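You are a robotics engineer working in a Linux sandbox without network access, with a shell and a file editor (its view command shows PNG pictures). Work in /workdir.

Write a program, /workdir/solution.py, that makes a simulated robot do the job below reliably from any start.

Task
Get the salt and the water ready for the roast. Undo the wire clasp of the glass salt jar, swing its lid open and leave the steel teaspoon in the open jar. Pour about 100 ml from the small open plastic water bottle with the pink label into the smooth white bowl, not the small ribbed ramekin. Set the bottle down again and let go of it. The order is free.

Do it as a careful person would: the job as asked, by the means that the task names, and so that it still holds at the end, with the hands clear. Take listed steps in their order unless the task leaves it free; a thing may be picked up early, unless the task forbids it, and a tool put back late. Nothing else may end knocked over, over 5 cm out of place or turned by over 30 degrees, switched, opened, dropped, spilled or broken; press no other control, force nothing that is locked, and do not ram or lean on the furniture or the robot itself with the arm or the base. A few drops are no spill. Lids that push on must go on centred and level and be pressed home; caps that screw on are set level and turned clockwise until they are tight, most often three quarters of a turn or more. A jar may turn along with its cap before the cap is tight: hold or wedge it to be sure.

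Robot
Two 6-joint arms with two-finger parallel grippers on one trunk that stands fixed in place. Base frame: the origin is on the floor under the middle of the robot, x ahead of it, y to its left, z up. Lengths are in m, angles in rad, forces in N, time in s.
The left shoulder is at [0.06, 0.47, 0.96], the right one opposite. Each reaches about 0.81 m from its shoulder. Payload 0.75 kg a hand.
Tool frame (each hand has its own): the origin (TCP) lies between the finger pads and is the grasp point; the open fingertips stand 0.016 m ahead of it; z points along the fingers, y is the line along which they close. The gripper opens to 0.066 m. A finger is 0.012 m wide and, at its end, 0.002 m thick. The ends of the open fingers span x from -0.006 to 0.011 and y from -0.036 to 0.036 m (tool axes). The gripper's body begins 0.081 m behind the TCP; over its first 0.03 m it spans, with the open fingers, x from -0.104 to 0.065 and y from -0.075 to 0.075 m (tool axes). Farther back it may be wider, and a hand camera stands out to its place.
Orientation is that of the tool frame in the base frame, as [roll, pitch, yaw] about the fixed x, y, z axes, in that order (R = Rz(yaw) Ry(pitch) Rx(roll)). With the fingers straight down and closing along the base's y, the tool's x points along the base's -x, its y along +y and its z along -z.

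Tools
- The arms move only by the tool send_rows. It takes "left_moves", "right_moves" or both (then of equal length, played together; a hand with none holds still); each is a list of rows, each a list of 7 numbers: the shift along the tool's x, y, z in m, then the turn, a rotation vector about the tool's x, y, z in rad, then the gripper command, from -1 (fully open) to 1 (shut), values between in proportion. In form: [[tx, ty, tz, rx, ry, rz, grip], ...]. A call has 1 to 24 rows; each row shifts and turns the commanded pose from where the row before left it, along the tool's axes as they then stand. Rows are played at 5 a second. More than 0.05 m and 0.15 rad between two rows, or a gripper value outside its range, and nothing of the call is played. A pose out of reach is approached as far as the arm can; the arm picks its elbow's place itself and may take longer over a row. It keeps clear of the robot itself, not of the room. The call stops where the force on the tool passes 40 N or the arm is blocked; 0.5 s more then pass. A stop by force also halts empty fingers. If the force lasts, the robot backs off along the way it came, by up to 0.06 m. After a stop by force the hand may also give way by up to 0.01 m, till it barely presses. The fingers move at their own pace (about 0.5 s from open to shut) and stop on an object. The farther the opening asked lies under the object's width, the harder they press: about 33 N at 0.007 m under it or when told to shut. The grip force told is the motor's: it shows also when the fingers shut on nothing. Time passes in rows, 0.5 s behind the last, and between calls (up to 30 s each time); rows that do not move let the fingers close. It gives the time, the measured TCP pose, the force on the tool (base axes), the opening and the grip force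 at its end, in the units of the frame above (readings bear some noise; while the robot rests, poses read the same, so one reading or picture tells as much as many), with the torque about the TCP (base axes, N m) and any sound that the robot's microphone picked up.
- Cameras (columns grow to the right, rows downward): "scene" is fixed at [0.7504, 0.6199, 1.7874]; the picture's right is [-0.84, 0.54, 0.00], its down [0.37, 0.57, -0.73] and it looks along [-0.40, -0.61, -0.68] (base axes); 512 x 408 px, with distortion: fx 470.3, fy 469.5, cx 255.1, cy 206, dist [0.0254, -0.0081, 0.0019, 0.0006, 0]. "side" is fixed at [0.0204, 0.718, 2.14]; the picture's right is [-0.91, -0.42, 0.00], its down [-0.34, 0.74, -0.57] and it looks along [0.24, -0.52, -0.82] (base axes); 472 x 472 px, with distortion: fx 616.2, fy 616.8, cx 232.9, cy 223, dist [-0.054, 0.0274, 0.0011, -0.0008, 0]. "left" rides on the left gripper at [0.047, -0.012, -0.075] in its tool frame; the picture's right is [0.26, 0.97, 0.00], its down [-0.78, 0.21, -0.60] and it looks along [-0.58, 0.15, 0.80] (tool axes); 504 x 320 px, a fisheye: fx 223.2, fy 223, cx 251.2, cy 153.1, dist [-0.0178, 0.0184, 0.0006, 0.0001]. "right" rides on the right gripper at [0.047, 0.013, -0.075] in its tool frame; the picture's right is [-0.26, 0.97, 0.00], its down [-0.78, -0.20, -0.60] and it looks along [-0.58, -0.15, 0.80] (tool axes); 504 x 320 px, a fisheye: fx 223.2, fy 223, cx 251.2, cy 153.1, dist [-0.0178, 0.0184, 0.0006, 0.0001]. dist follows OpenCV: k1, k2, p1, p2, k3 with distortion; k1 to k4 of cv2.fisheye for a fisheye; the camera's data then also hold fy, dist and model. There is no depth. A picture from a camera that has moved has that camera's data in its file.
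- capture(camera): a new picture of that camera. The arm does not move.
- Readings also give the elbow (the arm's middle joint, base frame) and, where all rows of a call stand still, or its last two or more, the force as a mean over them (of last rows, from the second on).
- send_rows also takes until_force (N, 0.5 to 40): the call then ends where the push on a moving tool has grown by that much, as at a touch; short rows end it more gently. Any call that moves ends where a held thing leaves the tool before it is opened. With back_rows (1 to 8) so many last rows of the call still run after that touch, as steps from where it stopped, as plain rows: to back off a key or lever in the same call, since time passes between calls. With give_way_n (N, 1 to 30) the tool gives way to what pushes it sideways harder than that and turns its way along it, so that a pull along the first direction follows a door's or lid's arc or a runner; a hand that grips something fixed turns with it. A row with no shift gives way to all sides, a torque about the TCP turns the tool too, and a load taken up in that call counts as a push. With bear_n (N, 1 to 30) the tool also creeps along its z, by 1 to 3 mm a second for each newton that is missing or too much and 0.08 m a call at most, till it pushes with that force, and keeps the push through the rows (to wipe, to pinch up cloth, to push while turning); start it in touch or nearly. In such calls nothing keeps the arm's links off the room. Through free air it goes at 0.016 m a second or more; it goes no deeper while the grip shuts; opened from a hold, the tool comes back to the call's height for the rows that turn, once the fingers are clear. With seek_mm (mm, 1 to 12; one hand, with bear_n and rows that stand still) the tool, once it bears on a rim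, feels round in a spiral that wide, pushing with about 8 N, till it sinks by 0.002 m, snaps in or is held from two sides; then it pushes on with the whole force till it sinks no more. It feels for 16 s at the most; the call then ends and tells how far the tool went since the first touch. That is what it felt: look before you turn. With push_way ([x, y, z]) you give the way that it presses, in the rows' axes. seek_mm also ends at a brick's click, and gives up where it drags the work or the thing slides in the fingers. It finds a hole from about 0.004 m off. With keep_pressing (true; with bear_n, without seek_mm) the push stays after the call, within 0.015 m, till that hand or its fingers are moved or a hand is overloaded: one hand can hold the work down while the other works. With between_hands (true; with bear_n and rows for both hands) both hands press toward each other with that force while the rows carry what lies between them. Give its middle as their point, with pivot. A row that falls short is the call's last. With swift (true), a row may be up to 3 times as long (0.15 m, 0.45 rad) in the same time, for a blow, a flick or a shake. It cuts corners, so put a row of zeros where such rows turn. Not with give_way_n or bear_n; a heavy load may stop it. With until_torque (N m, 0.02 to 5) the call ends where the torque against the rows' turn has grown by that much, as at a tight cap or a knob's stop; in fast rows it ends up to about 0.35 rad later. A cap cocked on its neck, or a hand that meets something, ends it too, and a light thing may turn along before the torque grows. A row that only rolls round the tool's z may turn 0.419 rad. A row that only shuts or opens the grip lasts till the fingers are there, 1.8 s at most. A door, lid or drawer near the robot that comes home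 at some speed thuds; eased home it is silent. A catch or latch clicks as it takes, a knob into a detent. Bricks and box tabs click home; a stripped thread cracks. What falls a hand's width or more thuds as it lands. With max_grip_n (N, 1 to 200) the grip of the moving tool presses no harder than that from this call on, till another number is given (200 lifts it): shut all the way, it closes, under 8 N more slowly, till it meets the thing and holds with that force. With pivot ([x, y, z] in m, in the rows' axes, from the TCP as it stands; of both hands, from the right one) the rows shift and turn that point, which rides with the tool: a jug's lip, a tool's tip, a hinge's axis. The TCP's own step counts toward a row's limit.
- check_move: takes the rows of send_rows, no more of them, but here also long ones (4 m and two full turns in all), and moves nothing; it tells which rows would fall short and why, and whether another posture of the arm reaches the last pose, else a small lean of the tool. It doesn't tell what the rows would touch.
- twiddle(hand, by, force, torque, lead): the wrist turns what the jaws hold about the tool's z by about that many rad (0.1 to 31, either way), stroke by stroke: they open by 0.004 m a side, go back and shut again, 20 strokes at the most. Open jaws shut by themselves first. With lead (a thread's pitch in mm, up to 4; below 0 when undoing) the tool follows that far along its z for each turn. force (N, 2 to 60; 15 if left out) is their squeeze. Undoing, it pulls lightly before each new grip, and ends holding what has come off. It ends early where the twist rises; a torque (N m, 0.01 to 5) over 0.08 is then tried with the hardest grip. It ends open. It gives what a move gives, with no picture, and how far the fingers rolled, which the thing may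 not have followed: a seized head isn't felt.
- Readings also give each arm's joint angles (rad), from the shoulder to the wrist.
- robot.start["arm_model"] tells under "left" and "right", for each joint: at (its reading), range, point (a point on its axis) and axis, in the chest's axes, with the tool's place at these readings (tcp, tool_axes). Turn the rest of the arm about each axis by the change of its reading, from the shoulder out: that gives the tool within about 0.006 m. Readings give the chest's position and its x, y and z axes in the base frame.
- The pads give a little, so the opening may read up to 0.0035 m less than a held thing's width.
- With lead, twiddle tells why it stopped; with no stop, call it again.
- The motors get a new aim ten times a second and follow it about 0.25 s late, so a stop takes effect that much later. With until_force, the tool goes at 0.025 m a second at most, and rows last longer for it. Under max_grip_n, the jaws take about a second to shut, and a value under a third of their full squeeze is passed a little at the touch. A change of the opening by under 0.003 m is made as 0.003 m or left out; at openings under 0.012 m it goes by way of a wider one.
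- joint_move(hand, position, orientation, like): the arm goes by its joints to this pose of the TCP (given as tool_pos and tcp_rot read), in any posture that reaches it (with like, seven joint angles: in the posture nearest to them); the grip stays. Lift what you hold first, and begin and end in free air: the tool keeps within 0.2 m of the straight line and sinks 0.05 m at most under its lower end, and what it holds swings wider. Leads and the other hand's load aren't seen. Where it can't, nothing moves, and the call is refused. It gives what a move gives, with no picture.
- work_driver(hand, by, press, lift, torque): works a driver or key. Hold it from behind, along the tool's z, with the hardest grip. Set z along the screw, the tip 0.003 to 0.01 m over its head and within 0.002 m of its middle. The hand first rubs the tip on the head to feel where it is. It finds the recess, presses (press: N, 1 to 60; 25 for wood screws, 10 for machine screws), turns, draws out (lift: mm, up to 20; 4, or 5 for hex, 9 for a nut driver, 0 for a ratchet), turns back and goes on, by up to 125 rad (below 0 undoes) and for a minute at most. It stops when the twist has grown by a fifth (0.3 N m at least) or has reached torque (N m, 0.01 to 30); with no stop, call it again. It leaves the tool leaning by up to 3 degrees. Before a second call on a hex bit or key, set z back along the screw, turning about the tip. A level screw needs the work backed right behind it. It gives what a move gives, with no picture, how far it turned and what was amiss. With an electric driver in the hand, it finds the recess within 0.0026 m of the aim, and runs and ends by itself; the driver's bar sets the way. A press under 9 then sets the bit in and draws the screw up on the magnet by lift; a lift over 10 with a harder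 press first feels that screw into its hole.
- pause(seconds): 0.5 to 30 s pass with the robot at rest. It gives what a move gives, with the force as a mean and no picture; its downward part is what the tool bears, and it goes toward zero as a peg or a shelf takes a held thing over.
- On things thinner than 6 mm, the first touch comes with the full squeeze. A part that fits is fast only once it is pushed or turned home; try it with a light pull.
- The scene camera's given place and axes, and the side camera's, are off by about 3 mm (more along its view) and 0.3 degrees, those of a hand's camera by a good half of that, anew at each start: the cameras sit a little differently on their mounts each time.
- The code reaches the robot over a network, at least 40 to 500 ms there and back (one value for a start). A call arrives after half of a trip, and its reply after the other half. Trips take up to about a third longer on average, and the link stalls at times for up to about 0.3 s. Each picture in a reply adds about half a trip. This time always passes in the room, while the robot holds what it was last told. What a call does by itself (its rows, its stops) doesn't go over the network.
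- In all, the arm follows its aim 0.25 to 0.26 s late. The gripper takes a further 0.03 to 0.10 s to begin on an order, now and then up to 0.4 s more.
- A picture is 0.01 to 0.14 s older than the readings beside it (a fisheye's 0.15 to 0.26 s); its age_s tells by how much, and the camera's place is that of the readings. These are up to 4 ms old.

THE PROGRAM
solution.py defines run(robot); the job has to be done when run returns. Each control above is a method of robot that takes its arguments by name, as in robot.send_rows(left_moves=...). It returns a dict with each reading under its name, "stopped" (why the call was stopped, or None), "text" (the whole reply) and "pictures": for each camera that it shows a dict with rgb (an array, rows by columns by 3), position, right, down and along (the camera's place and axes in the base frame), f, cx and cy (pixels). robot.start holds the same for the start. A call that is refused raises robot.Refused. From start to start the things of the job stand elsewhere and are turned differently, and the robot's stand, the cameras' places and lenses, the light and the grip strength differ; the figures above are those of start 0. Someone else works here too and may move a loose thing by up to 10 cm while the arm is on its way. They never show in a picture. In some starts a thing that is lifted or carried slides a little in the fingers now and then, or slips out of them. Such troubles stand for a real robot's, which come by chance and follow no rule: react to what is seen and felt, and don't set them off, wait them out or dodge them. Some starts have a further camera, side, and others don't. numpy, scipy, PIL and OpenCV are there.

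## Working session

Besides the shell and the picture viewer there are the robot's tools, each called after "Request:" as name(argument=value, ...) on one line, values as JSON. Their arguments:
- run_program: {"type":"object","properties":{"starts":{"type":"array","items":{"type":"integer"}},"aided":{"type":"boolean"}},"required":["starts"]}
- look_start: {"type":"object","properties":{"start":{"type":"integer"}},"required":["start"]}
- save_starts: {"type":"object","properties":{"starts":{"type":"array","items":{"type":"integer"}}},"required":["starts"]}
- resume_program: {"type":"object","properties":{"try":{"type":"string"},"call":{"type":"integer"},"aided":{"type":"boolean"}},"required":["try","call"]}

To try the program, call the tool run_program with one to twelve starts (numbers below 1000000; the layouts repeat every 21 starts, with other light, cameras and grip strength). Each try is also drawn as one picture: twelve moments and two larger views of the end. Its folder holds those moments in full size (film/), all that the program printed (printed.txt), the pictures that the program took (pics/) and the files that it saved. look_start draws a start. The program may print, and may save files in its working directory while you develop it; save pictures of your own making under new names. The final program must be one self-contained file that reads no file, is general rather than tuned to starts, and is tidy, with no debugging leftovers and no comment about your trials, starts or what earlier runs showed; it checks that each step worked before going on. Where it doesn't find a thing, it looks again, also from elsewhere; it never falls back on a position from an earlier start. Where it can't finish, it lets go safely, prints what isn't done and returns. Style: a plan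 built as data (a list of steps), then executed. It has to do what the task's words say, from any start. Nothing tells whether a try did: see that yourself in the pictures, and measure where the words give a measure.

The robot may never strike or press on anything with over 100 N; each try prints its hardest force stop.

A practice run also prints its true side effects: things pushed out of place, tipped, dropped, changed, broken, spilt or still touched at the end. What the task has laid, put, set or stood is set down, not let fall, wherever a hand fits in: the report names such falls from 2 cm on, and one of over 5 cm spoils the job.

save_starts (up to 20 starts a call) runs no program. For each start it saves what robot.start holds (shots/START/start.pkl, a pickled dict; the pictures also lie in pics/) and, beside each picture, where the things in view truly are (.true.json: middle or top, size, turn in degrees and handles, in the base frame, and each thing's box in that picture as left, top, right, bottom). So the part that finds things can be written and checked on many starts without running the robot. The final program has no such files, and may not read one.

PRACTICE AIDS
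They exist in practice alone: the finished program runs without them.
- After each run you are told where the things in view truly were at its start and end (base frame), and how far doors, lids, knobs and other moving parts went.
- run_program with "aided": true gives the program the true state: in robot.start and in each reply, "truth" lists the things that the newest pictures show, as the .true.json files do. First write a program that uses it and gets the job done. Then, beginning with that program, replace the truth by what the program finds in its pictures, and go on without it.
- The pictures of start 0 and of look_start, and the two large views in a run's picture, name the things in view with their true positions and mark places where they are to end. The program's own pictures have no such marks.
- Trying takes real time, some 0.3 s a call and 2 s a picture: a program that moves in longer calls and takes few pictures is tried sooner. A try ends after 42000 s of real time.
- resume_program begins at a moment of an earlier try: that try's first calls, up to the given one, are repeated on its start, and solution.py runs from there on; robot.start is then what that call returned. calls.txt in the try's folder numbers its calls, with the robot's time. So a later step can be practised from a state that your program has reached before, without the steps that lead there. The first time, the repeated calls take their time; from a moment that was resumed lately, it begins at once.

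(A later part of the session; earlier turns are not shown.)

```bash
cd /workdir; cat src/d_room.py src/g_plan.py
```

```text
# ---------------------------------------------------------------- keeping clear of things

# Balls (x, y, z, radius) in tool axes that cover the hand, and spots on one finger from its pad outward.
HAND_BALLS = np.array([[-0.082, 0, -0.105, 0.03], [-0.045, 0, -0.118, 0.022], [0.047, 0, -0.082, 0.024],
                       [0.012, 0.058, -0.085, 0.026], [0.012, -0.058, -0.085, 0.026],
                       [0.012, 0.025, -0.09, 0.03], [0.012, -0.025, -0.09, 0.03],
                       [0, 0, -0.12, 0.034], [0, 0, -0.16, 0.034], [0, 0, -0.2, 0.042]])
FINGER_BALLS = np.array([[x, y, 0.016 - d, 0] for d in (0, 0.008, 0.018, 0.03, 0.045, 0.065)
                         for x, y in ((-0.001 - 0.36 * d, 0), (0.0095 + 0.19 * d, 0),
                                      (-0.001 - 0.15 * d, 0.002 + 0.36 * d), (0.0095 + 0.19 * d, 0.002 + 0.36 * d))])
FINGERTIP = np.array([0.004, 0.0, 0.016])
EYE = np.array([0.0474, 0.0, -0.0757])
BETWEEN_FINGERS, PAST_FINGERTIPS = 0.72, 0.17  # angles to the fingers at which the camera sees freely
NO_BALLS, NO_POSTS = np.zeros((0, 4)), np.zeros((0, 5))
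BACK_ROW = 0.79  # tall things stand beyond this x
ANY = -1.0  # for a thing that the fingers are meant to meet
PARKED = np.array([0.0, -0.75, 1.75, 0.0, 1.75, 0.0])


def posts(spots, radius, top, bottom=0.0):
    spots = np.atleast_2d(spots)
    return np.column_stack(np.broadcast_arrays(spots[:, 0], spots[:, 1], radius, top, bottom))


def placed(balls, p, axes):
    """Balls given in tool axes, at one or many tool poses."""
    centres = p[..., None, :] + balls[:, :3] @ np.swapaxes(axes, -1, -2)
    return np.concatenate([centres, np.broadcast_to(balls[:, 3:], (*centres.shape[:-1], 1))], -1)


def finger_balls(gap):
    one = FINGER_BALLS + [0, gap / 2, 0, 0]
    return np.vstack([one, one * [1, -1, 1, 1]])


def apart(balls, things):
    """The least room between any of the balls and any of the posts near them."""
    spots = balls.reshape(-1, 4)[:, :2]
    things = things[(np.maximum(spots.min(0) - things[:, :2], things[:, :2] - spots.max(0)).max(1) < things[:, 2] + 0.11)]
    b = balls[..., None, :]
    aside = np.hypot(b[..., 0] - things[:, 0], b[..., 1] - things[:, 1]) - things[:, 2]
    above = np.maximum(b[..., 2] - things[:, 3], things[:, 4] - b[..., 2])
    room = np.hypot(np.maximum(aside, 0), np.maximum(above, 0)) + np.minimum(np.maximum(aside, above), 0)
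    return (room - b[..., 3]).min((-1, -2), initial=1.0)


def burden(q, mass):
    """A cost for reaching so far out that the shoulder may not lift the arm and this mass from rest."""
    reach = [(p - SHOULDER["left"]) @ heading(q[0]) for p in links("left", q)[:3]]
    moment = 9.81 * np.dot([0.825, 0.91, 0.41 + mass], reach)
    return 3 * max(moment - 10.6, 0) ** 2


def strain(path, mass):
    """How awkward a way of the arm is: near a straight wrist or elbow, the ends of its joints or of its strength."""
    q = np.array(path)
    wrist, elbow = np.abs(q[:, 4]).min(), q[:, 2].min()
    ends = np.minimum(q - JOINT_LOW, JOINT_HIGH - q)[:, [0, 1, 3, 4, 5]].min()
    if wrist < 0.2 or elbow < 0.42 or q[:, 2].max() > 2.75 or ends < 0.06 or np.ptp(np.sign(q[:, 4])):
        return np.inf
    return (2 * max(0.4 - wrist, 0) + 1.5 * max(1.0 - elbow, 0) + 15 * max(0.75 - elbow, 0) ** 2
            + 2 * max(0.2 - ends, 0) + burden(q[q[:, 2].argmin()], mass))


def stops_between(side, start, goal, scattered):
    """Postures that a way from start to goal might lead through, with so many more scattered round each end."""
    stops, chance = [PARKED], np.random.default_rng(0)
    for end in (start, goal):
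        p, axes = forward(side, end)
        home = unit((SHOULDER[side] - p) * [1, 1, 0])
        for up, back in itertools.product((0.05, 0.12, 0.22), (0.0, 0.08, 0.18)):
            stops += postures(side, p + up * UP + back * home, axes, 0.05)
        stops += [end - [0, by, 0, 0, 0, 0] for by in (0.15, 0.45)]
        stops += list(end + chance.normal([0, -0.2, 0.1, 0, 0, 0], [0.25, 0.2, 0.2, 0.3, 0.3, 0.2], (scattered, 6)))
    for midway, by in itertools.product(np.linspace(start, goal, 5)[1:-1], (0.1, 0.25, 0.5)):
        stops.append(midway - [0, by, 0, 0, 0, 0])
    return np.clip(stops, JOINT_LOW + [0.05, 0.05, 0.4, 0.05, 0.05, 0.05], JOINT_HIGH - 0.05)


def shortest_way(lengths, free):
    """The stops after stop 0 on the way to stop 1, over legs that are free, or None."""
    while True:
        total, onward = dijkstra(lengths, indices=1, return_predecessors=True)
        if np.isinf(total[0]):
            return None
        way = [0]
        while way[-1] != 1:
            way.append(onward[way[-1]])
        blocked = next((leg for leg in zip(way, way[1:]) if not free(*sorted(leg))), None)
        if blocked is None:
            return way[1:]
        lengths[blocked] = lengths[blocked[::-1]] = 0


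class Room:
    """What stands on the counter, each thing as upright posts (x, y, radius, top, bottom)."""

    def __init__(self):
        self.things = {"counter": posts((0, 0), 9.0, TABLE), "back row": posts((BACK_ROW + 50, 0), 50.0, 2.0)}

    def clearance(self, side, path, gap=WIDEST, load=NO_BALLS, touch=()):
        """The arm's least room at each posture. touch tells how near fingers and load may come to some things."""
        elbow, wrist, p, axes = map(np.array, zip(*(links(side, q) for q in path)))
        forearm = np.insert(np.linspace(elbow, wrist, 7, axis=1)[:, :-1], 3, 0.036, -1)
        body = np.concatenate([forearm, placed(HAND_BALLS, p, axes)], 1)
        ends = placed(np.vstack([finger_balls(gap), load]), p, axes)
        other = posts(SHOULDER[side] * [1, -1, 1] + [0.08, 0, 0], 0.17, 2.0)
        room = apart(body, np.vstack([other, *self.things.values()]))
        room = np.minimum(room, apart(ends, np.vstack([v for k, v in self.things.items() if k not in touch])))
        for name in touch:
            if touch[name] > ANY:
                room = np.where(apart(ends, self.things[name]) < touch[name], -1.0, room)
        return room

    def judge(self, side, poses, mass=0.0, **hand):
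        """The cost of the best way of the arm through these poses, and its postures there."""
        best = np.inf, None
        if not postures(side, *poses[-1]):
            return best
        for q in postures(side, *poses[0]):
            path = [q]
            for pose in poses[1:]:
                q = posture_near(side, *pose, path[-1])
                if q is None or np.abs(q - path[-1]).max() > 1.2:
                    break
                path.append(q)
            else:
                cost = strain(path, mass)
                if cost < best[0]:
                    room = self.clearance(side, path, **hand).min()
                    cost += 50 * max(0.025 - room, 0) if room > 0.008 else np.inf
                    best = min(best, (cost, path), key=lambda way: way[0])
        return best

    def route(self, side, start, goal, upright=None, **hand):
        """Postures to swing through from start to goal. upright is a tool direction to keep pointing up."""
        ends = np.array([start, goal])
        at_ends = self.clearance(side, ends, **hand)

        def free(path):
            """Near its ends a way may be as tight as they are."""
            if upright is not None and min((forward(side, q)[1] @ upright)[2] for q in path) < 0.75:
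                return False
            eased = at_ends - 0.003 + 0.03 * np.abs(path[:, None] - ends).max(-1)
            return (self.clearance(side, path, **hand) >= np.minimum(eased.min(1), margin)).all()

        def free_leg(a, b):
            return free(np.linspace(stops[a], stops[b], 3 + int(np.abs((stops[b] - stops[a]) / LONGEST_SWING).max() * 16)))

        for margin, scattered in ((0.03, 0), (0.018, 40), (0.01, 80)):
            stops = np.array([start, goal, *(q for q in stops_between(side, start, goal, scattered) if free(q[None]))])
            tips = np.array([forward(side, q)[0] for q in stops])
            lengths = (np.abs((stops[:, None] - stops) / LONGEST_SWING).max(-1) + 0.2
                       + (10 if "load" in hand else 2) * np.linalg.norm(tips[:, None] - tips, axis=-1)
                       + 8 * np.maximum(1.0 - stops[:, 2], 0))
            way = shortest_way(lengths, functools.cache(free_leg))
            if way:
                return stops[way]
        raise Trouble(f"the {side} arm has no free way to where it is needed")

    def viewpoint(self, side, like, target, distance, elevation, azimuth, **hand):
        """A posture from which the hand's camera sees the target, from about that direction."""
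        options = []
        for turn, drop, roll in itertools.product(np.radians([0, 20, -20, 45, -45, 75, -75]),
                                                  np.radians([0, 12, -12, 25, 40]), np.radians(range(-180, 180, 30))):
            gaze = tilted(azimuth + turn + np.pi, np.pi / 2 - min(elevation - drop, np.pi / 2), roll)
            axes = gaze @ rot_y(PAST_FINGERTIPS if hand else BETWEEN_FINGERS)
            options += [(abs(turn) * np.cos(elevation) + abs(drop) + 0.04 * np.abs(q - like).sum() + max(1 - q[2], 0), q)
                        for q in postures(side, target - distance * gaze[:, 2] - axes @ EYE, axes, 0.08)
                        if abs(q[4]) > 0.15 and q[2] > 0.35]
        options.sort(key=lambda option: option[0])
        return next((q for _, q in options if self.clearance(side, [q], **hand)[0] > 0.025), None)




# ---------------------------------------------------------------- choosing how to do each move

Plan = collections.namedtuple("Plan", "cost path how")
NO_PLAN = Plan(np.inf, None, None)


def cheapest(options, judge):
    """The best plan. Options are (cost, how), and judge(how) adds the cost of the arm's way."""
    best = NO_PLAN
    for cost, how in sorted(options, key=lambda option: option[0]):
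        if cost >= best.cost - 0.05:
            break
        more, path = judge(how)
        if cost + more < best.cost:
            best = Plan(cost + more, path, how)
    return best


def degrees(*values):
    return np.radians(values)


class Jar:
    """The jar's place and the bearing of its clasp. Its own axes have x toward the clasp."""

    def __init__(self, place, yaw):
        self.place, self.yaw, self.axes = place, yaw, rot_z(yaw)

    def point(self, local):
        return self.place + np.asarray(local) @ self.axes.T

    def tool(self, tip, axes, spot=FINGERTIP):
        """The pose that puts a spot of the tool at tip, with tip and axes given in the jar's axes."""
        return self.point(tip - axes @ spot), self.axes @ axes

    def lid_posts(self, angle):
        plate = np.vstack([circle((0, 0), 0.037, -0.006, 12), [[0, 0, -0.006], [0.049, 0, -0.006]]])
        plate = self.point(LID_HINGE + (plate - LID_HINGE) @ rot_y(-angle).T)
        return posts(plate, 0.011, plate[:, 2] + 0.008, plate[:, 2] - 0.012)

    def furnish(self, room, clasp, lid):
        """Enter the jar in the room, with its clasp and its lid swung out by these angles."""
        loop = self.point(CLASP_PIVOT + np.outer([0.3, 0.65, 1], rot_y(clasp) @ (CLASP_TOP - CLASP_PIVOT)))
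        room.things["jar"] = (posts(circle(self.place, 0.042, 0, 24), 0.007, self.place[2] + MOUTH[2]) if lid
                              else posts(self.place, JAR_RADIUS - 0.001, self.place[2]))
        room.things["clasp"] = posts(loop, CLASP_HALF_WIDTH, loop[:, 2] + 0.003, loop[:, 2] - 0.01)
        room.things["lid"] = self.lid_posts(lid)


CLASP_SPRUNG, LID_OPEN = degrees(20, 125)
SPREAD_GAPS, WEDGE_PRESS = (0.01, 0.018, 0.026, 0.034), 0.0025
AT_THE_JAR = {"jar": -0.003, "clasp": ANY, "lid": ANY}


def over_clasp(lean, slant, roll):
    """Tool axes, in the jar's axes, with the hand slanted to one side and leaning in over the lid."""
    return rot([slant, 0, 0]) @ rot_y(-lean) @ tilted(0, 0, roll)


LID_EDGE = np.vstack([circle((0, 0), LID_RADIUS, z, 72) for z in (LID_TOP, LID_TOP - 0.007)])
LID_NOSE = np.array([[x, y, -0.0075] for x in (0.047, 0.051, 0.055) for y in (-0.006, 0, 0.006)])
CLASP_INSIDE = np.linspace(*np.swapaxes(CLASP_WIRES, 0, 1), 7).reshape(-1, 3) - [0.0014, 0, 0]


@functools.cache
def wedge_seat(*how):
    """Where the shut fingertips best go between lid and clasp, in the jar's axes, and the cost of a poor hold."""
    axes, sprung = over_clasp(*how), swung(CLASP_INSIDE, CLASP_SPRUNG)

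    def meet(points, tips, outward, near=0.008):
        """The room between the wedge and the points, and how far its face overlaps the near ones."""
        x, y, z = np.moveaxis((points - tips[:, None]) @ axes + FINGERTIP * [1, 0, 0], -1, 0)
        overlap = np.minimum(-z, np.minimum(x + 0.001 - 0.36 * z, 0.0095 - 0.19 * z - x))
        aside = (y * np.sign(axes[0, 1]) * outward if outward else np.abs(y)) - 0.002 + 0.36 * np.minimum(z, 0)
        return np.maximum(aside, -overlap).min(1), np.where(aside < near, overlap, -1).max(1)

    def score(tips):
        rooms, overlaps = zip(meet(LID_EDGE, tips, -1), meet(CLASP_INSIDE, tips, 1), meet(LID_NOSE, tips, 0))
        room, overlap = np.min(rooms, 0), np.min([*overlaps[:2], meet(sprung, tips, 1, 1.0)[1]], 0)
        return 500 * (np.minimum(overlap, 0.006) + room) + 2000 * np.minimum(room, 0.001) - 100 * np.abs(tips[:, 1] - 0.006 * axes[1, 2])

    seat, value = climb(score, [0.053, 0, 0], [0.006, 0.012, 0.008], 7, 3)
    return seat, 1.5 * max(6 - value, 0)


def spread_poses(jar, *how):
    """Ways of the fingertips: shut in between lid and clasp, outward as they open, and off the way they came."""
    axes, seat = over_clasp(*how), wedge_seat(*how)[0]
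    outward, entry = axes[:, 1] * np.sign(axes[0, 1]), seat - 0.014 * axes[:, 2]
    wedge = [entry + 0.03 * UP, entry, seat - WEDGE_PRESS * UP]
    spread = [wedge[-1] + outward * (gap / 2 - 0.001) for gap in SPREAD_GAPS]
    off = [seat + outward * (SPREAD_GAPS[-2] / 2 + 0.002) - back * axes[:, 2] for back in (0, 0.04)]
    return [[jar.tool(tip, axes) for tip in way] for way in (wedge, spread, off)]


def plan_spread(room, side, jar):
    """A slanted wedge tends to squeeze the jar away sideways, so the hand is kept as upright as the arm allows."""
    def judge(how):
        wedge, spread, off = spread_poses(jar, *how)
        return room.judge(side, [wedge[0], wedge[-1], spread[-1], off[-1]], gap=0.0, touch={**AT_THE_JAR, "jar": ANY})

    hows = itertools.product(degrees(*range(-20, 31, 5)), degrees(*range(-60, 61, 5)), degrees(-90, 90))
    return cheapest([(wedge_seat(*how)[1] + 4 * how[1] ** 2, how) for how in hows], judge)


def sweep_poses(jar, begin, lean, slant, roll, end):
    """The way of the shut fingertips round the clasp's pivot, between these angles."""
    axes = over_clasp(lean, slant, roll)
    arc = [CLASP_PIVOT + rot_y(a) @ [0, 0.005 * np.sin(slant), 0.038 - 0.006 * np.sin(slant) ** 2] for a in np.linspace(begin, end, 6)]
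    off = arc[-1] + rot_y(end) @ [-0.012, 0, 0.004]
    return [jar.tool(tip, axes) for tip in (arc[0] + 0.03 * UP, *arc, off, off - 0.03 * axes[:, 2] + 0.015 * UP)]


def plan_sweep(room, side, jar, begin):
    return cheapest([(((lean + 0.15) / 0.8) ** 2 + 0.3 * slant**2 + 2 * (2.36 - end), (begin, lean, slant, roll, end))
                     for lean in degrees(*range(-30, 51, 10)) for slant in degrees(*range(-75, 76, 15))
                     for roll in degrees(0, -90, 90, 180) for end in degrees(135, 120, 105, 90, 60)
                     if end > max(begin + 0.6, lean + 0.8)],
                    lambda how: room.judge(side, sweep_poses(jar, *how), gap=0.0, touch={**AT_THE_JAR, "jar": 0.001}))


HOOK_GAP, NOSE_UNDERSIDE = 0.035, -0.0115


def hook_poses(jar, gap, turn, tilt, roll, share):
    """Ways of the fingers: the lower one in under the lid's nose, round the hinge, and off.

    The hand comes from turn aside of the front, and turns by this share of the lid's angle.
    """
    axes = tilted(np.pi + turn, tilt, roll)
    pad = FINGERTIP + [0, -np.sign(axes[2, 1]) * gap / 2, 0]
    side = np.sin(turn)
    tip = np.array([0.052 + 0.005 * abs(side) + 0.02 * max(abs(turn) - 1.5, 0), -0.009 * side,
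                    NOSE_UNDERSIDE - (0.007 + 0.009 * abs(side)) / np.tan(tilt)])
    under = tip - 0.006 * UP
    enter = [jar.tool(under - axes[:, 2] * back, axes, pad) for back in (0.04, 0.022, 0.015, 0.008, 0.0)]
    end = np.radians(105 + 8 * share)
    lift = [jar.tool(LID_HINGE + rot_y(-a) @ (tip - LID_HINGE), rot_y(-a * share) @ axes, pad)
            for a in np.linspace(0, end, 9)]
    p, last = lift[-1]
    off = jar.axes @ rot_y(-LID_OPEN)[:, 0] * 0.012 * share
    return enter, lift, [(p + off - last[:, 2] * back, last) for back in (0.005, 0.04)]


def plan_hook(room, side, jar, gap):
    def judge(how):
        enter, lift, leave = hook_poses(jar, *how)
        return room.judge(side, [enter[0], enter[-1], *lift[1:], leave[-1]], gap=gap, touch=AT_THE_JAR)

    return cheapest([(((tilt - 1.3) / 0.35) ** 2 + 1.5 * (1 - share) + 0.5 * abs(abs(turn) - 1.2) + 3 * max(abs(turn) - 1.45, 0),
                      (gap, turn, tilt, roll, share))
                     for turn in degrees(*range(-110, 111, 10)) for tilt in degrees(55, 65, 75, 85)
                     for roll in degrees(-90, 90) for share in (1, 0.75, 0.5, 0.25, 0)], judge)


GRIP_TILTS = degrees(64, 70, 76)
STEEPEST_GRIP, FLATTEST_GRIP = degrees(58, 83)
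STEEPEST_POUR, BOTTLE_MASS = np.radians(98), 0.2


def bottle_posts(foot):
    return np.vstack([posts(foot, LABEL_RADIUS, TABLE + 0.125), posts(foot, 0.018, TABLE + MOUTH_Z)])


def bottle_balls(held):
    heights, radii = np.array([0.018, 0.045, 0.075, 0.105, 0.135, 0.155]), [0.032, 0.031, 0.031, 0.03, 0.02, 0.015]
    return np.column_stack([held.foot + np.outer(heights, held.axis), radii])


def held_at(tilt):
    up = tilted(0, tilt)[2]
    return Held(np.array([0.004, 0, 0.002]) - GRIP_HEIGHT * up, up)


def grip_tilt(held):
    return np.arccos(-held.axis[2])


def holding(held, foot, axes):
    """The tool's pose that puts the held bottle at foot with these axes: z up the bottle, x away from the hand."""
    ahead = unit([0, 0, 1] - held.axis * held.axis[2])
    tool = axes @ np.array([ahead, np.cross(held.axis, ahead), held.axis])
    return foot - tool @ held.foot, tool


def bottle_poses(held, foot, azimuth):
    """The hand before the standing bottle, round it, and with the bottle raised.

    Where the hand would have to lie too flat, the bottle is left to right itself on the counter.
    """
    p, axes = holding(held._replace(axis=held_at(min(grip_tilt(held), FLATTEST_GRIP)).axis), foot, rot_z(azimuth))
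    return [(p - 0.065 * axes[:, 2], axes), (p, axes), (p + 0.05 * UP, axes)]


def plan_bottle(room, side, foot, held):
    """How to take the bottle from this place, or to set it down there."""
    straight = bearing(foot - SHOULDER[side])
    return cheapest([(0.3 * abs(turn), straight + turn) for turn in degrees(*range(-120, 121, 10))],
                    lambda azimuth: room.judge(side, bottle_poses(held, foot, azimuth), BOTTLE_MASS, touch={"bottle": ANY}))


def pour_pose(held, bowl, how, tilt):
    """The bottle tilted toward the bowl, its mouth short of the middle and its side just over the rim."""
    azimuth, spin, short, lift = how
    axes = rot_z(azimuth) @ rot_y(tilt) @ rot_z(spin)
    middle = bowl - heading(azimuth) * (MOUTH_Z - GRIP_HEIGHT + short) + (0.044 + lift + 0.045 * np.cos(tilt) ** 2) * UP
    return holding(held, middle - GRIP_HEIGHT * axes[:, 2], axes)


def plan_pour(room, side, bowl, held):
    def judge(how):
        poses = [pour_pose(held, bowl, how, tilt) for tilt in np.linspace(0, STEEPEST_POUR, 7)]
        return room.judge(side, poses, BOTTLE_MASS * 0.6, gap=0.056, load=bottle_balls(held),
                          touch={"bowl": 0.008, "bottle": ANY})

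    return cheapest([(0.6 * (np.pi / 2 - abs(spin)) + 40 * (short - 0.015) + 40 * lift, (azimuth, spin, short, lift))
                     for azimuth in degrees(*range(0, 360, 10)) for spin in degrees(-90, -70, -50, 50, 70, 90)
                     for short in (0.015, 0.03) for lift in (0, 0.015, 0.035)], judge)


SPOON_GAP, NARROW_GAP, LET_GO_GAP = 0.023, 0.0125, 0.016
JAR_FLOOR = -0.137  # from the jar's place; the spoon sinks through the salt down to it


def along_spoon(spoon):
    """Spots on the counter under the spoon, from end to end."""
    return spoon[:3] + np.outer([-0.055, -0.02, 0.02, 0.055], heading(spoon[3]))


def pinch_poses(spoon, pitch, cant, roll, along):
    """The hand over the spoon's handle and round it, with the fingertips just off the counter."""
    axes = rot_z(spoon[3]) @ rot([cant, 0, 0]) @ tilted(0, pitch, roll)
    tip = spoon[:3] + rot_z(spoon[3]) @ [along, 0, 0.009] + axes[:, 2] * 0.005
    p = tip - axes @ FINGERTIP
    p = p + axes[:, 2] / axes[2, 2] * (spoon[2] + 0.001 - placed(finger_balls(0.008), p, axes)[:, 2].min())
    return [(p - 0.03 * axes[:, 2] + 0.015 * UP, axes), (p, axes), (p + 0.06 * UP, axes)]


def spoon_in_hand(pitch, roll, along):
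    """The spoon's tip and its axes (x toward the tip) in tool axes. A canted pinch turns it square to the fingers."""
    p, axes = pinch_poses(np.zeros(4), pitch, 0, roll, along)[1]
    return (SPOON[-1] - p) @ axes, axes.T


def spoon_balls(grip):
    tip, axes = grip
    return np.column_stack([tip - np.outer([0.012, 0.028, 0.055, 0.085, 0.11, 0.135], axes[:, 0]),
                            [0.012, 0.015, 0.006, 0.006, 0.006, 0.006]])


def stand_poses(grip, jar, azimuth, lean, spin, short):
    """The spoon over the jar's mouth, and this far short of its floor with the tip leaning toward the azimuth."""
    tip, axes = grip
    tool = rot_z(azimuth) @ rot_y(np.pi - lean) @ rot_z(spin) @ rot_y(-np.pi / 2) @ axes.T
    over = jar.point(MOUTH + 0.025 * UP) + heading(azimuth) * 0.02 * np.tan(lean)
    down = jar.point([0, 0, JAR_FLOOR + short]) + heading(azimuth) * 0.052 * np.tan(lean)
    poses = [(spot - tool @ tip, tool) for spot in (over, 0.2 * over + 0.8 * down, down)]
    return poses, (poses[-1][0] - 0.035 * tool[:, 2] + 0.015 * UP, tool)


STANDS = [(1.5 * abs(lean - 0.4) + 0.1 * abs(spin) + 50 * (short - 0.016), (azimuth, lean, spin, short))
          for azimuth in degrees(*range(0, 360, 24)) for lean in degrees(8, 16, 23)
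          for spin in degrees(*range(-180, 180, 20)) for short in (0.016, 0.026, 0.036, 0.046)]


def plan_stand(room, side, jar, grip):
    def judge(how):
        way, off = stand_poses(grip, jar, *how)
        if not postures(side, *way[0]) or apart(placed(finger_balls(LET_GO_GAP), *way[-1]), room.things["jar"]) < 0.004:
            return np.inf, None
        cost, path = room.judge(side, [way[0], way[-1], off], gap=LET_GO_GAP, touch={"jar": 0.004})
        if path and room.clearance(side, path[:2], 0.006, spoon_balls(grip), {"jar": ANY}).min() < 0.006:
            return np.inf, None
        return cost, path

    return cheapest(STANDS, judge)


PINCH_USUAL = -0.031  # from the spoon's middle
PINCHES = [(0.8 * (pitch - 0.2) ** 2 + (cant / 0.3) ** 2 + cost, (pitch, cant, roll, along))
           for pitch in degrees(*range(-50, 51, 10)) for cant in degrees(0, -10, 10, -20, 20, -30, 30, -40, 40)
           for roll in (0, np.pi) for along, cost in ((PINCH_USUAL, 0), (-0.012, 0.3), (0.012, 0.6))]


def judge_pinch(room, side, spoon, how):
    return room.judge(side, pinch_poses(spoon, *how), gap=SPOON_GAP, touch={"counter": ANY, "jar": 0.005})


def plan_pinch(room, side, spoon, sequel, pinches=PINCHES):
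    """How to take the spoon. sequel(how) is the cost of what the arm is to do with it then."""
    def judge(how):
        cost, path = judge_pinch(room, side, spoon, how)
        return (cost + sequel(how), path) if path else (cost, path)

    return cheapest(pinches, judge)


def then_standing(room, side, jar):
    @functools.cache
    def cost(pitch, roll, along):
        return plan_stand(room, side, jar, spoon_in_hand(pitch, roll, along)).cost if along < 0 else np.inf

    return lambda how: cost(how[0], *how[2:])


def then_laying(room, side, place):
    return lambda how: judge_pinch(room, side, place, how)[0]
```

```bash
cd /workdir; cat src/h_job.py src/j_jar.py src/l_run.py
```

```text
# ---------------------------------------------------------------- keeping track of things

# Places of the right hand's TCP over the counter, with the bearing and the tilt of its fingers.
SURVEY = [((0.30, -0.36, 1.18), 55, 10), ((0.38, -0.30, 1.18), 75, 25), ((0.40, -0.16, 1.18), 70, 25),
          ((0.33, -0.20, 1.23), 45, 20), ((0.32, -0.08, 1.18), 30, 15), ((0.20, -0.08, 1.20), 10, 30),
          ((0.20, -0.22, 1.17), 35, 15), ((0.22, -0.34, 1.22), 25, 35)]

# For each thing: its height, how it is found and fitted, the least fit, and from where it is best seen.
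Kind = collections.namedtuple("Kind", "z votes fit enough aim distance directions")
KINDS = {
    "bottle": Kind(TABLE, bottle_votes, fit_bottle, 0.27, 0.1, 0.22, [(42, -40), (42, 40)]),
    "bowl": Kind(BOWL_TOP, bowl_votes, fit_bowl, 0.22, -0.01, 0.27, [(55, -30), (55, 30)]),
    "jar": Kind(LID_RING_Z, jar_votes, fit_jar, 0.22, -0.005, 0.18, [(65, -100), (88, 0), (65, 100), (65, 0)]),
    "spoon": Kind(TABLE, None, fit_spoon, 0.225, 0.005, 0.2, [(55, -60), (80, 0), (55, 60)]),
}


def other(side):
    return "left" if side == "right" else "right"


def need(plan, what):
    if plan.path is None:
        raise Trouble(f"there is no free way to {what}")
    return plan


class Job:
    """The arms, and what is known of the things on the counter."""

    def __init__(self, robot):
        self.robot, self.room = robot, Room()
        self.arms = {side: Arm(robot, side) for side in SHOULDER}
        self.arm = self.arms["left"]
        self.bare = None  # how far the counter is bare round each cell, but for the bottle and the spoon
        self.places = {}
        self.jar_yaw, self.clasp, self.lid = None, 0.0, 0.0
        self.jar_views, self.studied = [], None  # the last close views of the jar, and their arm while they still hold
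        self.load = None  # the name of what the working hand holds
        self.held = None  # and how it sits there
        self.pinch = None  # how the spoon was last taken
        self.sighted = {}  # where and how clearly the scene camera last saw things
        self.home, self.squeeze = None, 0.0  # where the bottle stood, and how firmly it has to be held
        self.full, self.left = None, VOLUMES[[0, -1]]  # millilitres in the bottle at first, and the least and most now

    @property
    def jar(self):
        return Jar(self.places["jar"], self.jar_yaw)

    def put(self, name, place):
        self.places[name] = place
        if name == "bottle":
            self.room.things[name] = bottle_posts(place)
        elif name == "bowl":
            self.room.things[name] = posts(place, BOWL_RADIUS, place[2])
        elif name == "jar" and self.jar_yaw is None:
            self.room.things[name] = posts(place, 0.064, place[2] + 0.015)
        elif name == "jar":
            self.jar.furnish(self.room, self.clasp, self.lid)

    def hand(self):
        """What the working hand fills of the room."""
        if self.load == "bottle":
            return dict(gap=0.056, load=bottle_balls(self.held))
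        if self.load == "spoon":
            return dict(gap=0.006, load=spoon_balls(self.held))
        return {}

    def go(self, q):
        upright = self.held.axis if self.load == "bottle" else None
        for stop in self.room.route(self.arm.side, self.arm.joints(), q, upright, **self.hand()):
            self.arm.swing(stop)

    def park(self):
        if np.abs(self.arm.joints() - PARKED).max() > 0.15:
            self.go(PARKED)

    def use(self, side):
        """Make this arm the working one, with the other out of the way."""
        if side != self.arm.side:
            self.park()
            self.arm = self.arms[side]
        return self.arm

    def fixed_views(self):
        return [View(self.robot.capture(camera=name)["pictures"][name], name)
                for name in ("scene", "side") if name in self.robot.start["pictures"]]

    def survey(self):
        """Pictures of the counter from high up, from the working hand."""
        arm, views = self.arm, []
        mirror = 1 if arm.side == "right" else -1
        for p, azimuth, tilt in SURVEY:
            axes = tilted(np.radians(azimuth) * mirror, np.radians(tilt))
            self.go(posture_near(arm.side, np.multiply(p, [1, mirror, 1]), axes, arm.joints(), 0.03))
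            views.append(arm.look())
        return views

    def search(self, name, views, within=None):
        """Find a thing in the views, anywhere or within some way of its last place."""
        near = None if within is None else self.places[name]
        if name == "spoon":
            place, _ = find_spoon(views, near, within)
        else:
            votes = open_jar_votes if name == "jar" and self.lid else KINDS[name].votes
            place = at_height(best_cell(pooled(views, votes), near, within)[0], KINDS[name].z)
        self.put(name, place)

    def keep_track(self):
        """Ask the scene camera what has been moved since it last looked. Returns the names."""
        view, moved = View(self.robot.capture(camera="scene")["pictures"]["scene"], "scene"), []
        for name in ("bottle", "bowl", "jar"):
            if name == self.load or name == "jar" and self.lid:
                continue
            votes, place = KINDS[name].votes(view)[0], self.places[name]
            last, clearly = self.sighted.get(name) or best_cell(votes, place, 0.025)
            (_, still), (now, best) = best_cell(votes, last, 0.012), best_cell(votes, last, 0.125)
            if best > max(1.5 * still, 0.65 * clearly, np.clip(0.85 * clearly, 0.2, 0.35)):
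                note("MOVED", name, last, now, still, best, clearly)
                self.put(name, place + at_height(now - last, 0))
                last = now
                moved.append(name)
                self.studied = None if name == "jar" else self.studied
            self.sighted[name] = last, max(clearly, still)
        return moved

    def views_of(self, target, distance, directions, turn=0.0):
        """Pictures of a point from these elevations and bearings, in degrees from the arm's own side."""
        arm, views = self.arm, []
        for elevation, azimuth in np.radians(directions):
            q = self.room.viewpoint(arm.side, arm.joints(), target, distance, elevation,
                                    bearing(SHOULDER[arm.side] - target) + azimuth + turn, **self.hand())
            if q is not None:
                self.go(q)
                views.append(arm.look())
        return views

    def locate(self, name):
        """Fit a thing in close views from the working hand, seeking it ever wider. Returns the views."""
        kind = KINDS[name]
        self.open_hand()
        for within, turn in ((0.13, 0.0), (0.25, 0.4), (None, -0.4), (0.13, 0.0)):
            self.keep_track()
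            views = self.views_of(self.places[name][:3] + kind.aim * UP, kind.distance, kind.directions, turn)
            if views:
                place, score = kind.fit(views, np.r_[self.places[name][:2], kind.z, self.places[name][3:]])
                note("locate", name, place, score)
                if score > kind.enough:
                    self.put(name, place)
                    return views
            if turn or not views:
                views += self.survey()
                self.park()
            self.search(name, views + self.fixed_views(), within)
        raise Trouble(f"the {name} is not to be seen")

    def back_off(self):
        """Draw the hand straight away from what it is at, by the freest way."""
        arm = self.arm
        p, axes = arm.pose()
        ways = []
        for up, back in ((0.06, 0.0), (0.04, 0.04), (0.01, 0.06), (0.03, 0.015)):
            try:
                path = arm.path_through([(p + up * UP - back * axes[:, 2], axes)], 0.012)
                ways.append((np.minimum(self.room.clearance(arm.side, path, **self.hand()), 0.03).mean(), len(ways), path))
            except Trouble:
                continue
        if ways:
            arm.play(max(ways)[2])

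    def open_hand(self):
        """Open the fingers wide, where they have the room."""
        for _ in range(2):
            if self.room.clearance(self.arm.side, [self.arm.joints()])[0] < 0.012:
                note("back off to open")
                self.back_off()
        self.arm.set_grip(OPEN)


def look_round(job):
    """Calibrate both arms and find everything on the counter."""
    for side in job.arms:
        job.use(side)
    job.park()
    fixed, own = job.fixed_views(), {}
    for side, arm in job.arms.items():
        job.use(side)
        own[side] = job.survey()
        calibrate(arm, own[side])
    job.park()
    views = fixed + own["left"] + own["right"]
    for name in ("jar", "bowl"):
        job.search(name, views)
    for side, arm in job.arms.items():
        arm.offset[0] += waist_error(own[side], fixed, [(KINDS[name].votes, job.places[name]) for name in ("jar", "bowl")])
        for view in own[side]:
            arm.place(view)
    for name in KINDS:
        job.search(name, views)
    job.room.things["tray"] = tray_posts(views)
    job.bare = bare_room(views, np.vstack([posts(job.places["bottle"], 0.045, 0), posts(along_spoon(job.places["spoon"]), 0.028, 0)])[:, :3])
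    job.keep_track()


# ---------------------------------------------------------------- the jar

CLASP_UNDONE, CLASP_CLEAR, LID_POISED, LID_STAYS = degrees(15, 95, 82, 100)


def study_clasp(job, views):
    place = job.places["jar"]
    yaw = find_clasp(views, place, 0.0) if job.jar_yaw is None else job.jar_yaw
    for _ in range(3):
        loop = Jar(place, yaw).point(CLASP_PIVOT + [0.015, 0, 0.015])
        front = np.degrees(wrap(yaw - bearing(SHOULDER[job.arm.side] - loop)))
        close = job.views_of(loop, 0.17, [(50, front - 60), (50, front + 60)])
        if len(close) < 2:
            close += job.views_of(loop, 0.17, [(65, -45), (65, 45)])
        views = views + close
        fits = [fit_clasp(views, place, guess) for guess in (yaw, *(find_clasp(views, place, a) for a in (0.0, 0.9, 2.3)))]
        (found, angle), score = max(fits, key=lambda f: f[1] + 0.03 * np.cos(f[0][0] - yaw))
        note("clasp", np.degrees([found, angle]), score)
        if score > 0.16 and abs(wrap(found - yaw)) < 0.6:
            job.jar_yaw, job.clasp, job.lid = found, angle, 0.0
            return
        yaw = found
    raise Trouble("the clasp is not to be seen")


def study_lid(job, views):
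    place = job.places["jar"]
    if job.jar_yaw is not None:
        seal = job.jar.point(LID_HINGE + rot_y(-LID_OPEN) @ (SEAL_MIDDLE - LID_HINGE))
        front = np.degrees(wrap(job.jar_yaw - bearing(SHOULDER[job.arm.side] - seal)))
        views = views + job.views_of(seal, 0.2, [(65, front)])
    (yaw, angle), score = fit_lid(views, place)
    note("lid", np.degrees([yaw, angle]), score)
    if score < 0.12:
        raise Trouble("the lid is not to be seen")
    job.jar_yaw, job.lid = yaw, angle


def study_jar(job):
    """Fit the jar, and its clasp or its open lid, in close views from the working hand."""
    views = job.jar_views = job.locate("jar")
    (study_lid if is_open(views, job.places["jar"]) else study_clasp)(job, views)
    job.put("jar", job.places["jar"])
    job.room.things.pop("poised lid", None)
    job.studied = job.arm.side


def best_arm(job, planner):
    """The side whose arm does a move best, and its plan."""
    plans = {side: planner(job.room, side, job.jar) for side in job.arms}
    side = min(plans, key=lambda s: plans[s].cost + 0.3 * (s != job.arm.side))
    note("arms", {s: (p.cost, p.how) for s, p in plans.items()})
    return side, plans[side]


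def go_to_jar(job, planner, what):
    """Bring the arm that does a move best to its beginning. Returns how the move is to be done."""
    side, plan = best_arm(job, planner)
    need(plan, what)
    job.use(side)
    if side != job.studied:
        study_jar(job)
        plan = need(planner(job.room, side, job.jar), what)
    job.go(plan.path[0])
    job.studied = None
    if "jar" in job.keep_track():
        raise Trouble("the jar has been moved")
    return plan.how


def spread_clasp(job):
    """Wedge the shut fingertips between lid and clasp and open them, so that the jar takes no push."""
    how = go_to_jar(job, plan_spread, "reach the clasp")
    arm = job.arm
    arm.settle(*spread_poses(job.jar, *how)[0][0])
    place, score = fit_gap(arm.look(), job.jar, job.clasp)
    note("jar at hand", place, score, (place - job.places["jar"]) @ job.jar.axes)
    if score < 0.3:
        raise Trouble("the jar is no longer where it was seen")
    job.put("jar", place)
    arm.set_grip(SHUT, 5, max_grip_n=200)
    wide = 0.0025 * (how[0] > 0.3)  # a hand that leans in over the lid tends to land on it
    for shift, enough in ((0.0, 0.003), (-0.002, 0.003), (0.002, 0.004), (0.0, 0.007)):
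        (_, entry, pressed), spread, off = spread_poses(Jar(job.jar.point([wide + shift, 0, 0]), job.jar_yaw), *how)
        arm.move(*entry, step=0.006, within=0.0008)
        arm.follow([pressed], step=0.004, rest=2)
        note("wedged", shift, (arm.pose()[0] - pressed[0] - WEDGE_PRESS * UP) @ job.jar.axes, arm.read("finger_gap") * 1000)
        if (arm.pose()[0] - pressed[0])[2] - WEDGE_PRESS < enough:
            break
    else:
        raise Trouble("the fingertips do not get in behind the clasp")
    for gap, pose in zip(SPREAD_GAPS, spread):
        arm.grip = opening(gap)
        arm.follow([pose], rest=3)
        note("spread", arm.read("finger_gap") * 1000, arm.read("grasp_force"), (arm.pose()[0] - pose[0] - WEDGE_PRESS * UP) @ job.jar.axes)
    arm.grip = opening(SPREAD_GAPS[-2])
    arm.follow(off[:1], rest=2)
    arm.move(*off[1], step=0.008, within=0.005)


def sweep_clasp(job, planner):
    """Push the loose clasp down, out of the lid's way."""
    how = go_to_jar(job, planner, "push the clasp down")
    arm, (above, *arc, off, away) = job.arm, sweep_poses(job.jar, *how)
    arm.settle(*above)
    _, score = fit_shut_jar([arm.look()], job.places["jar"], 0.008)
    note("jar at hand", _, score)
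    if score < 0.13:
        raise Trouble("the jar is no longer where it was seen")
    arm.set_grip(SHUT, 5)
    arm.move(*arc[0], step=0.008)
    if arm.trace(arc[1:], 0.005):
        arm.follow([off], step=0.01)
        arm.move(*away, step=0.01, within=0.005)
    else:
        job.back_off()
    note("swept", 0)
    study_jar(job)


def undo_clasp(job):
    if job.studied is None:
        job.use(min(job.arms, key=lambda side: np.linalg.norm(job.places["jar"] - SHOULDER[side])))
        study_jar(job)
    if job.clasp < CLASP_UNDONE and not job.lid:
        spread_clasp(job)
        study_jar(job)
    if job.clasp < CLASP_UNDONE and not job.lid:
        raise Trouble("the clasp is still shut")


def clear_clasp(job):
    """Get the clasp out of the lid's way, where a hand can reach it."""
    undo_clasp(job)
    planner = functools.partial(plan_sweep, begin=max(job.clasp - 0.45, 0.12))
    if job.clasp < CLASP_CLEAR and not job.lid and best_arm(job, planner)[1].path:
        sweep_clasp(job, planner)


def hook_lid(job):
    """Lift the lid by its wire nose with the lower finger, till it falls open against the upper one.

    A lid that stands half open is pushed on with the fingers shut.
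    """
    gap = 0.0 if job.lid else HOOK_GAP
    how = go_to_jar(job, functools.partial(plan_hook, gap=gap), "reach the lid")
    arm, (enter, lift, leave) = job.arm, hook_poses(job.jar, *how)
    arm.settle(*enter[0])
    arm.set_grip(opening(gap))
    arm.move(*enter[1], step=0.01, within=0.0008)
    note("under")
    if not arm.trace(enter[2:], 0.005):
        raise Trouble("the finger does not get under the lid")
    job.lid = LID_OPEN
    job.put("jar", job.places["jar"])
    job.room.things["poised lid"] = job.jar.lid_posts(LID_POISED)
    if not arm.trace(lift, 0.008, slack=0.03):
        raise Trouble("the lid holds the hand back")
    arm.follow(leave, step=0.01)


def open_lid(job):
    clear_clasp(job)
    undo_clasp(job)
    if job.lid < LID_STAYS:
        hook_lid(job)
        study_jar(job)
    if job.lid < LID_STAYS:
        raise Trouble("the lid has not stayed open")


# ---------------------------------------------------------------- the plan

def clear_hands(job):
    set_bottle_down(job)
    if job.load == "spoon":
        lay_spoon(job, job.places["spoon"])
    job.park()


Step = collections.namedtuple("Step", "name do tries needs")
PLAN = [
    Step("look round the counter", look_round, 2, None),
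    Step("undo the clasp", undo_clasp, 6, look_round),
    Step("push the clasp down", clear_clasp, 2, undo_clasp),
    Step("pour 100 ml of water into the white bowl", pour_water, 6, look_round),
    Step("set the bottle down", set_bottle_down, 3, look_round),
    Step("swing the lid open", open_lid, 4, set_bottle_down),
    Step("leave the teaspoon in the jar", stand_spoon, 7, open_lid),
    Step("take the hands away", clear_hands, 3, None),
]


def recover(job):
    """After trouble: know what the hand still holds, and draw it back."""
    arm, job.studied = job.arm, None
    if job.load and arm.read("finger_gap") < {"bottle": 0.02, "spoon": SPOON_GAPS[0]}[job.load]:
        job.load = None
    if job.load is None:
        arm.set_grip(OPEN if arm.read("finger_gap") > 0.04 else min(arm.grip, opening(SPOON_GAP)))
    job.back_off()


def run(robot):
    job, done = Job(robot), {None}
    for step in PLAN:
        trouble = "an earlier step is not done"
        for _ in range(step.tries if step.needs in done else 0):
            try:
                note("STEP", step.name)
                step.do(job)
                done.add(step.do)
                break
            except (Trouble, robot.Refused) as error:
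                trouble = error
                note("TROUBLE", error)
                recover(job)
        if step.do not in done:
            print(f"Not done: {step.name} ({trouble}).")
```

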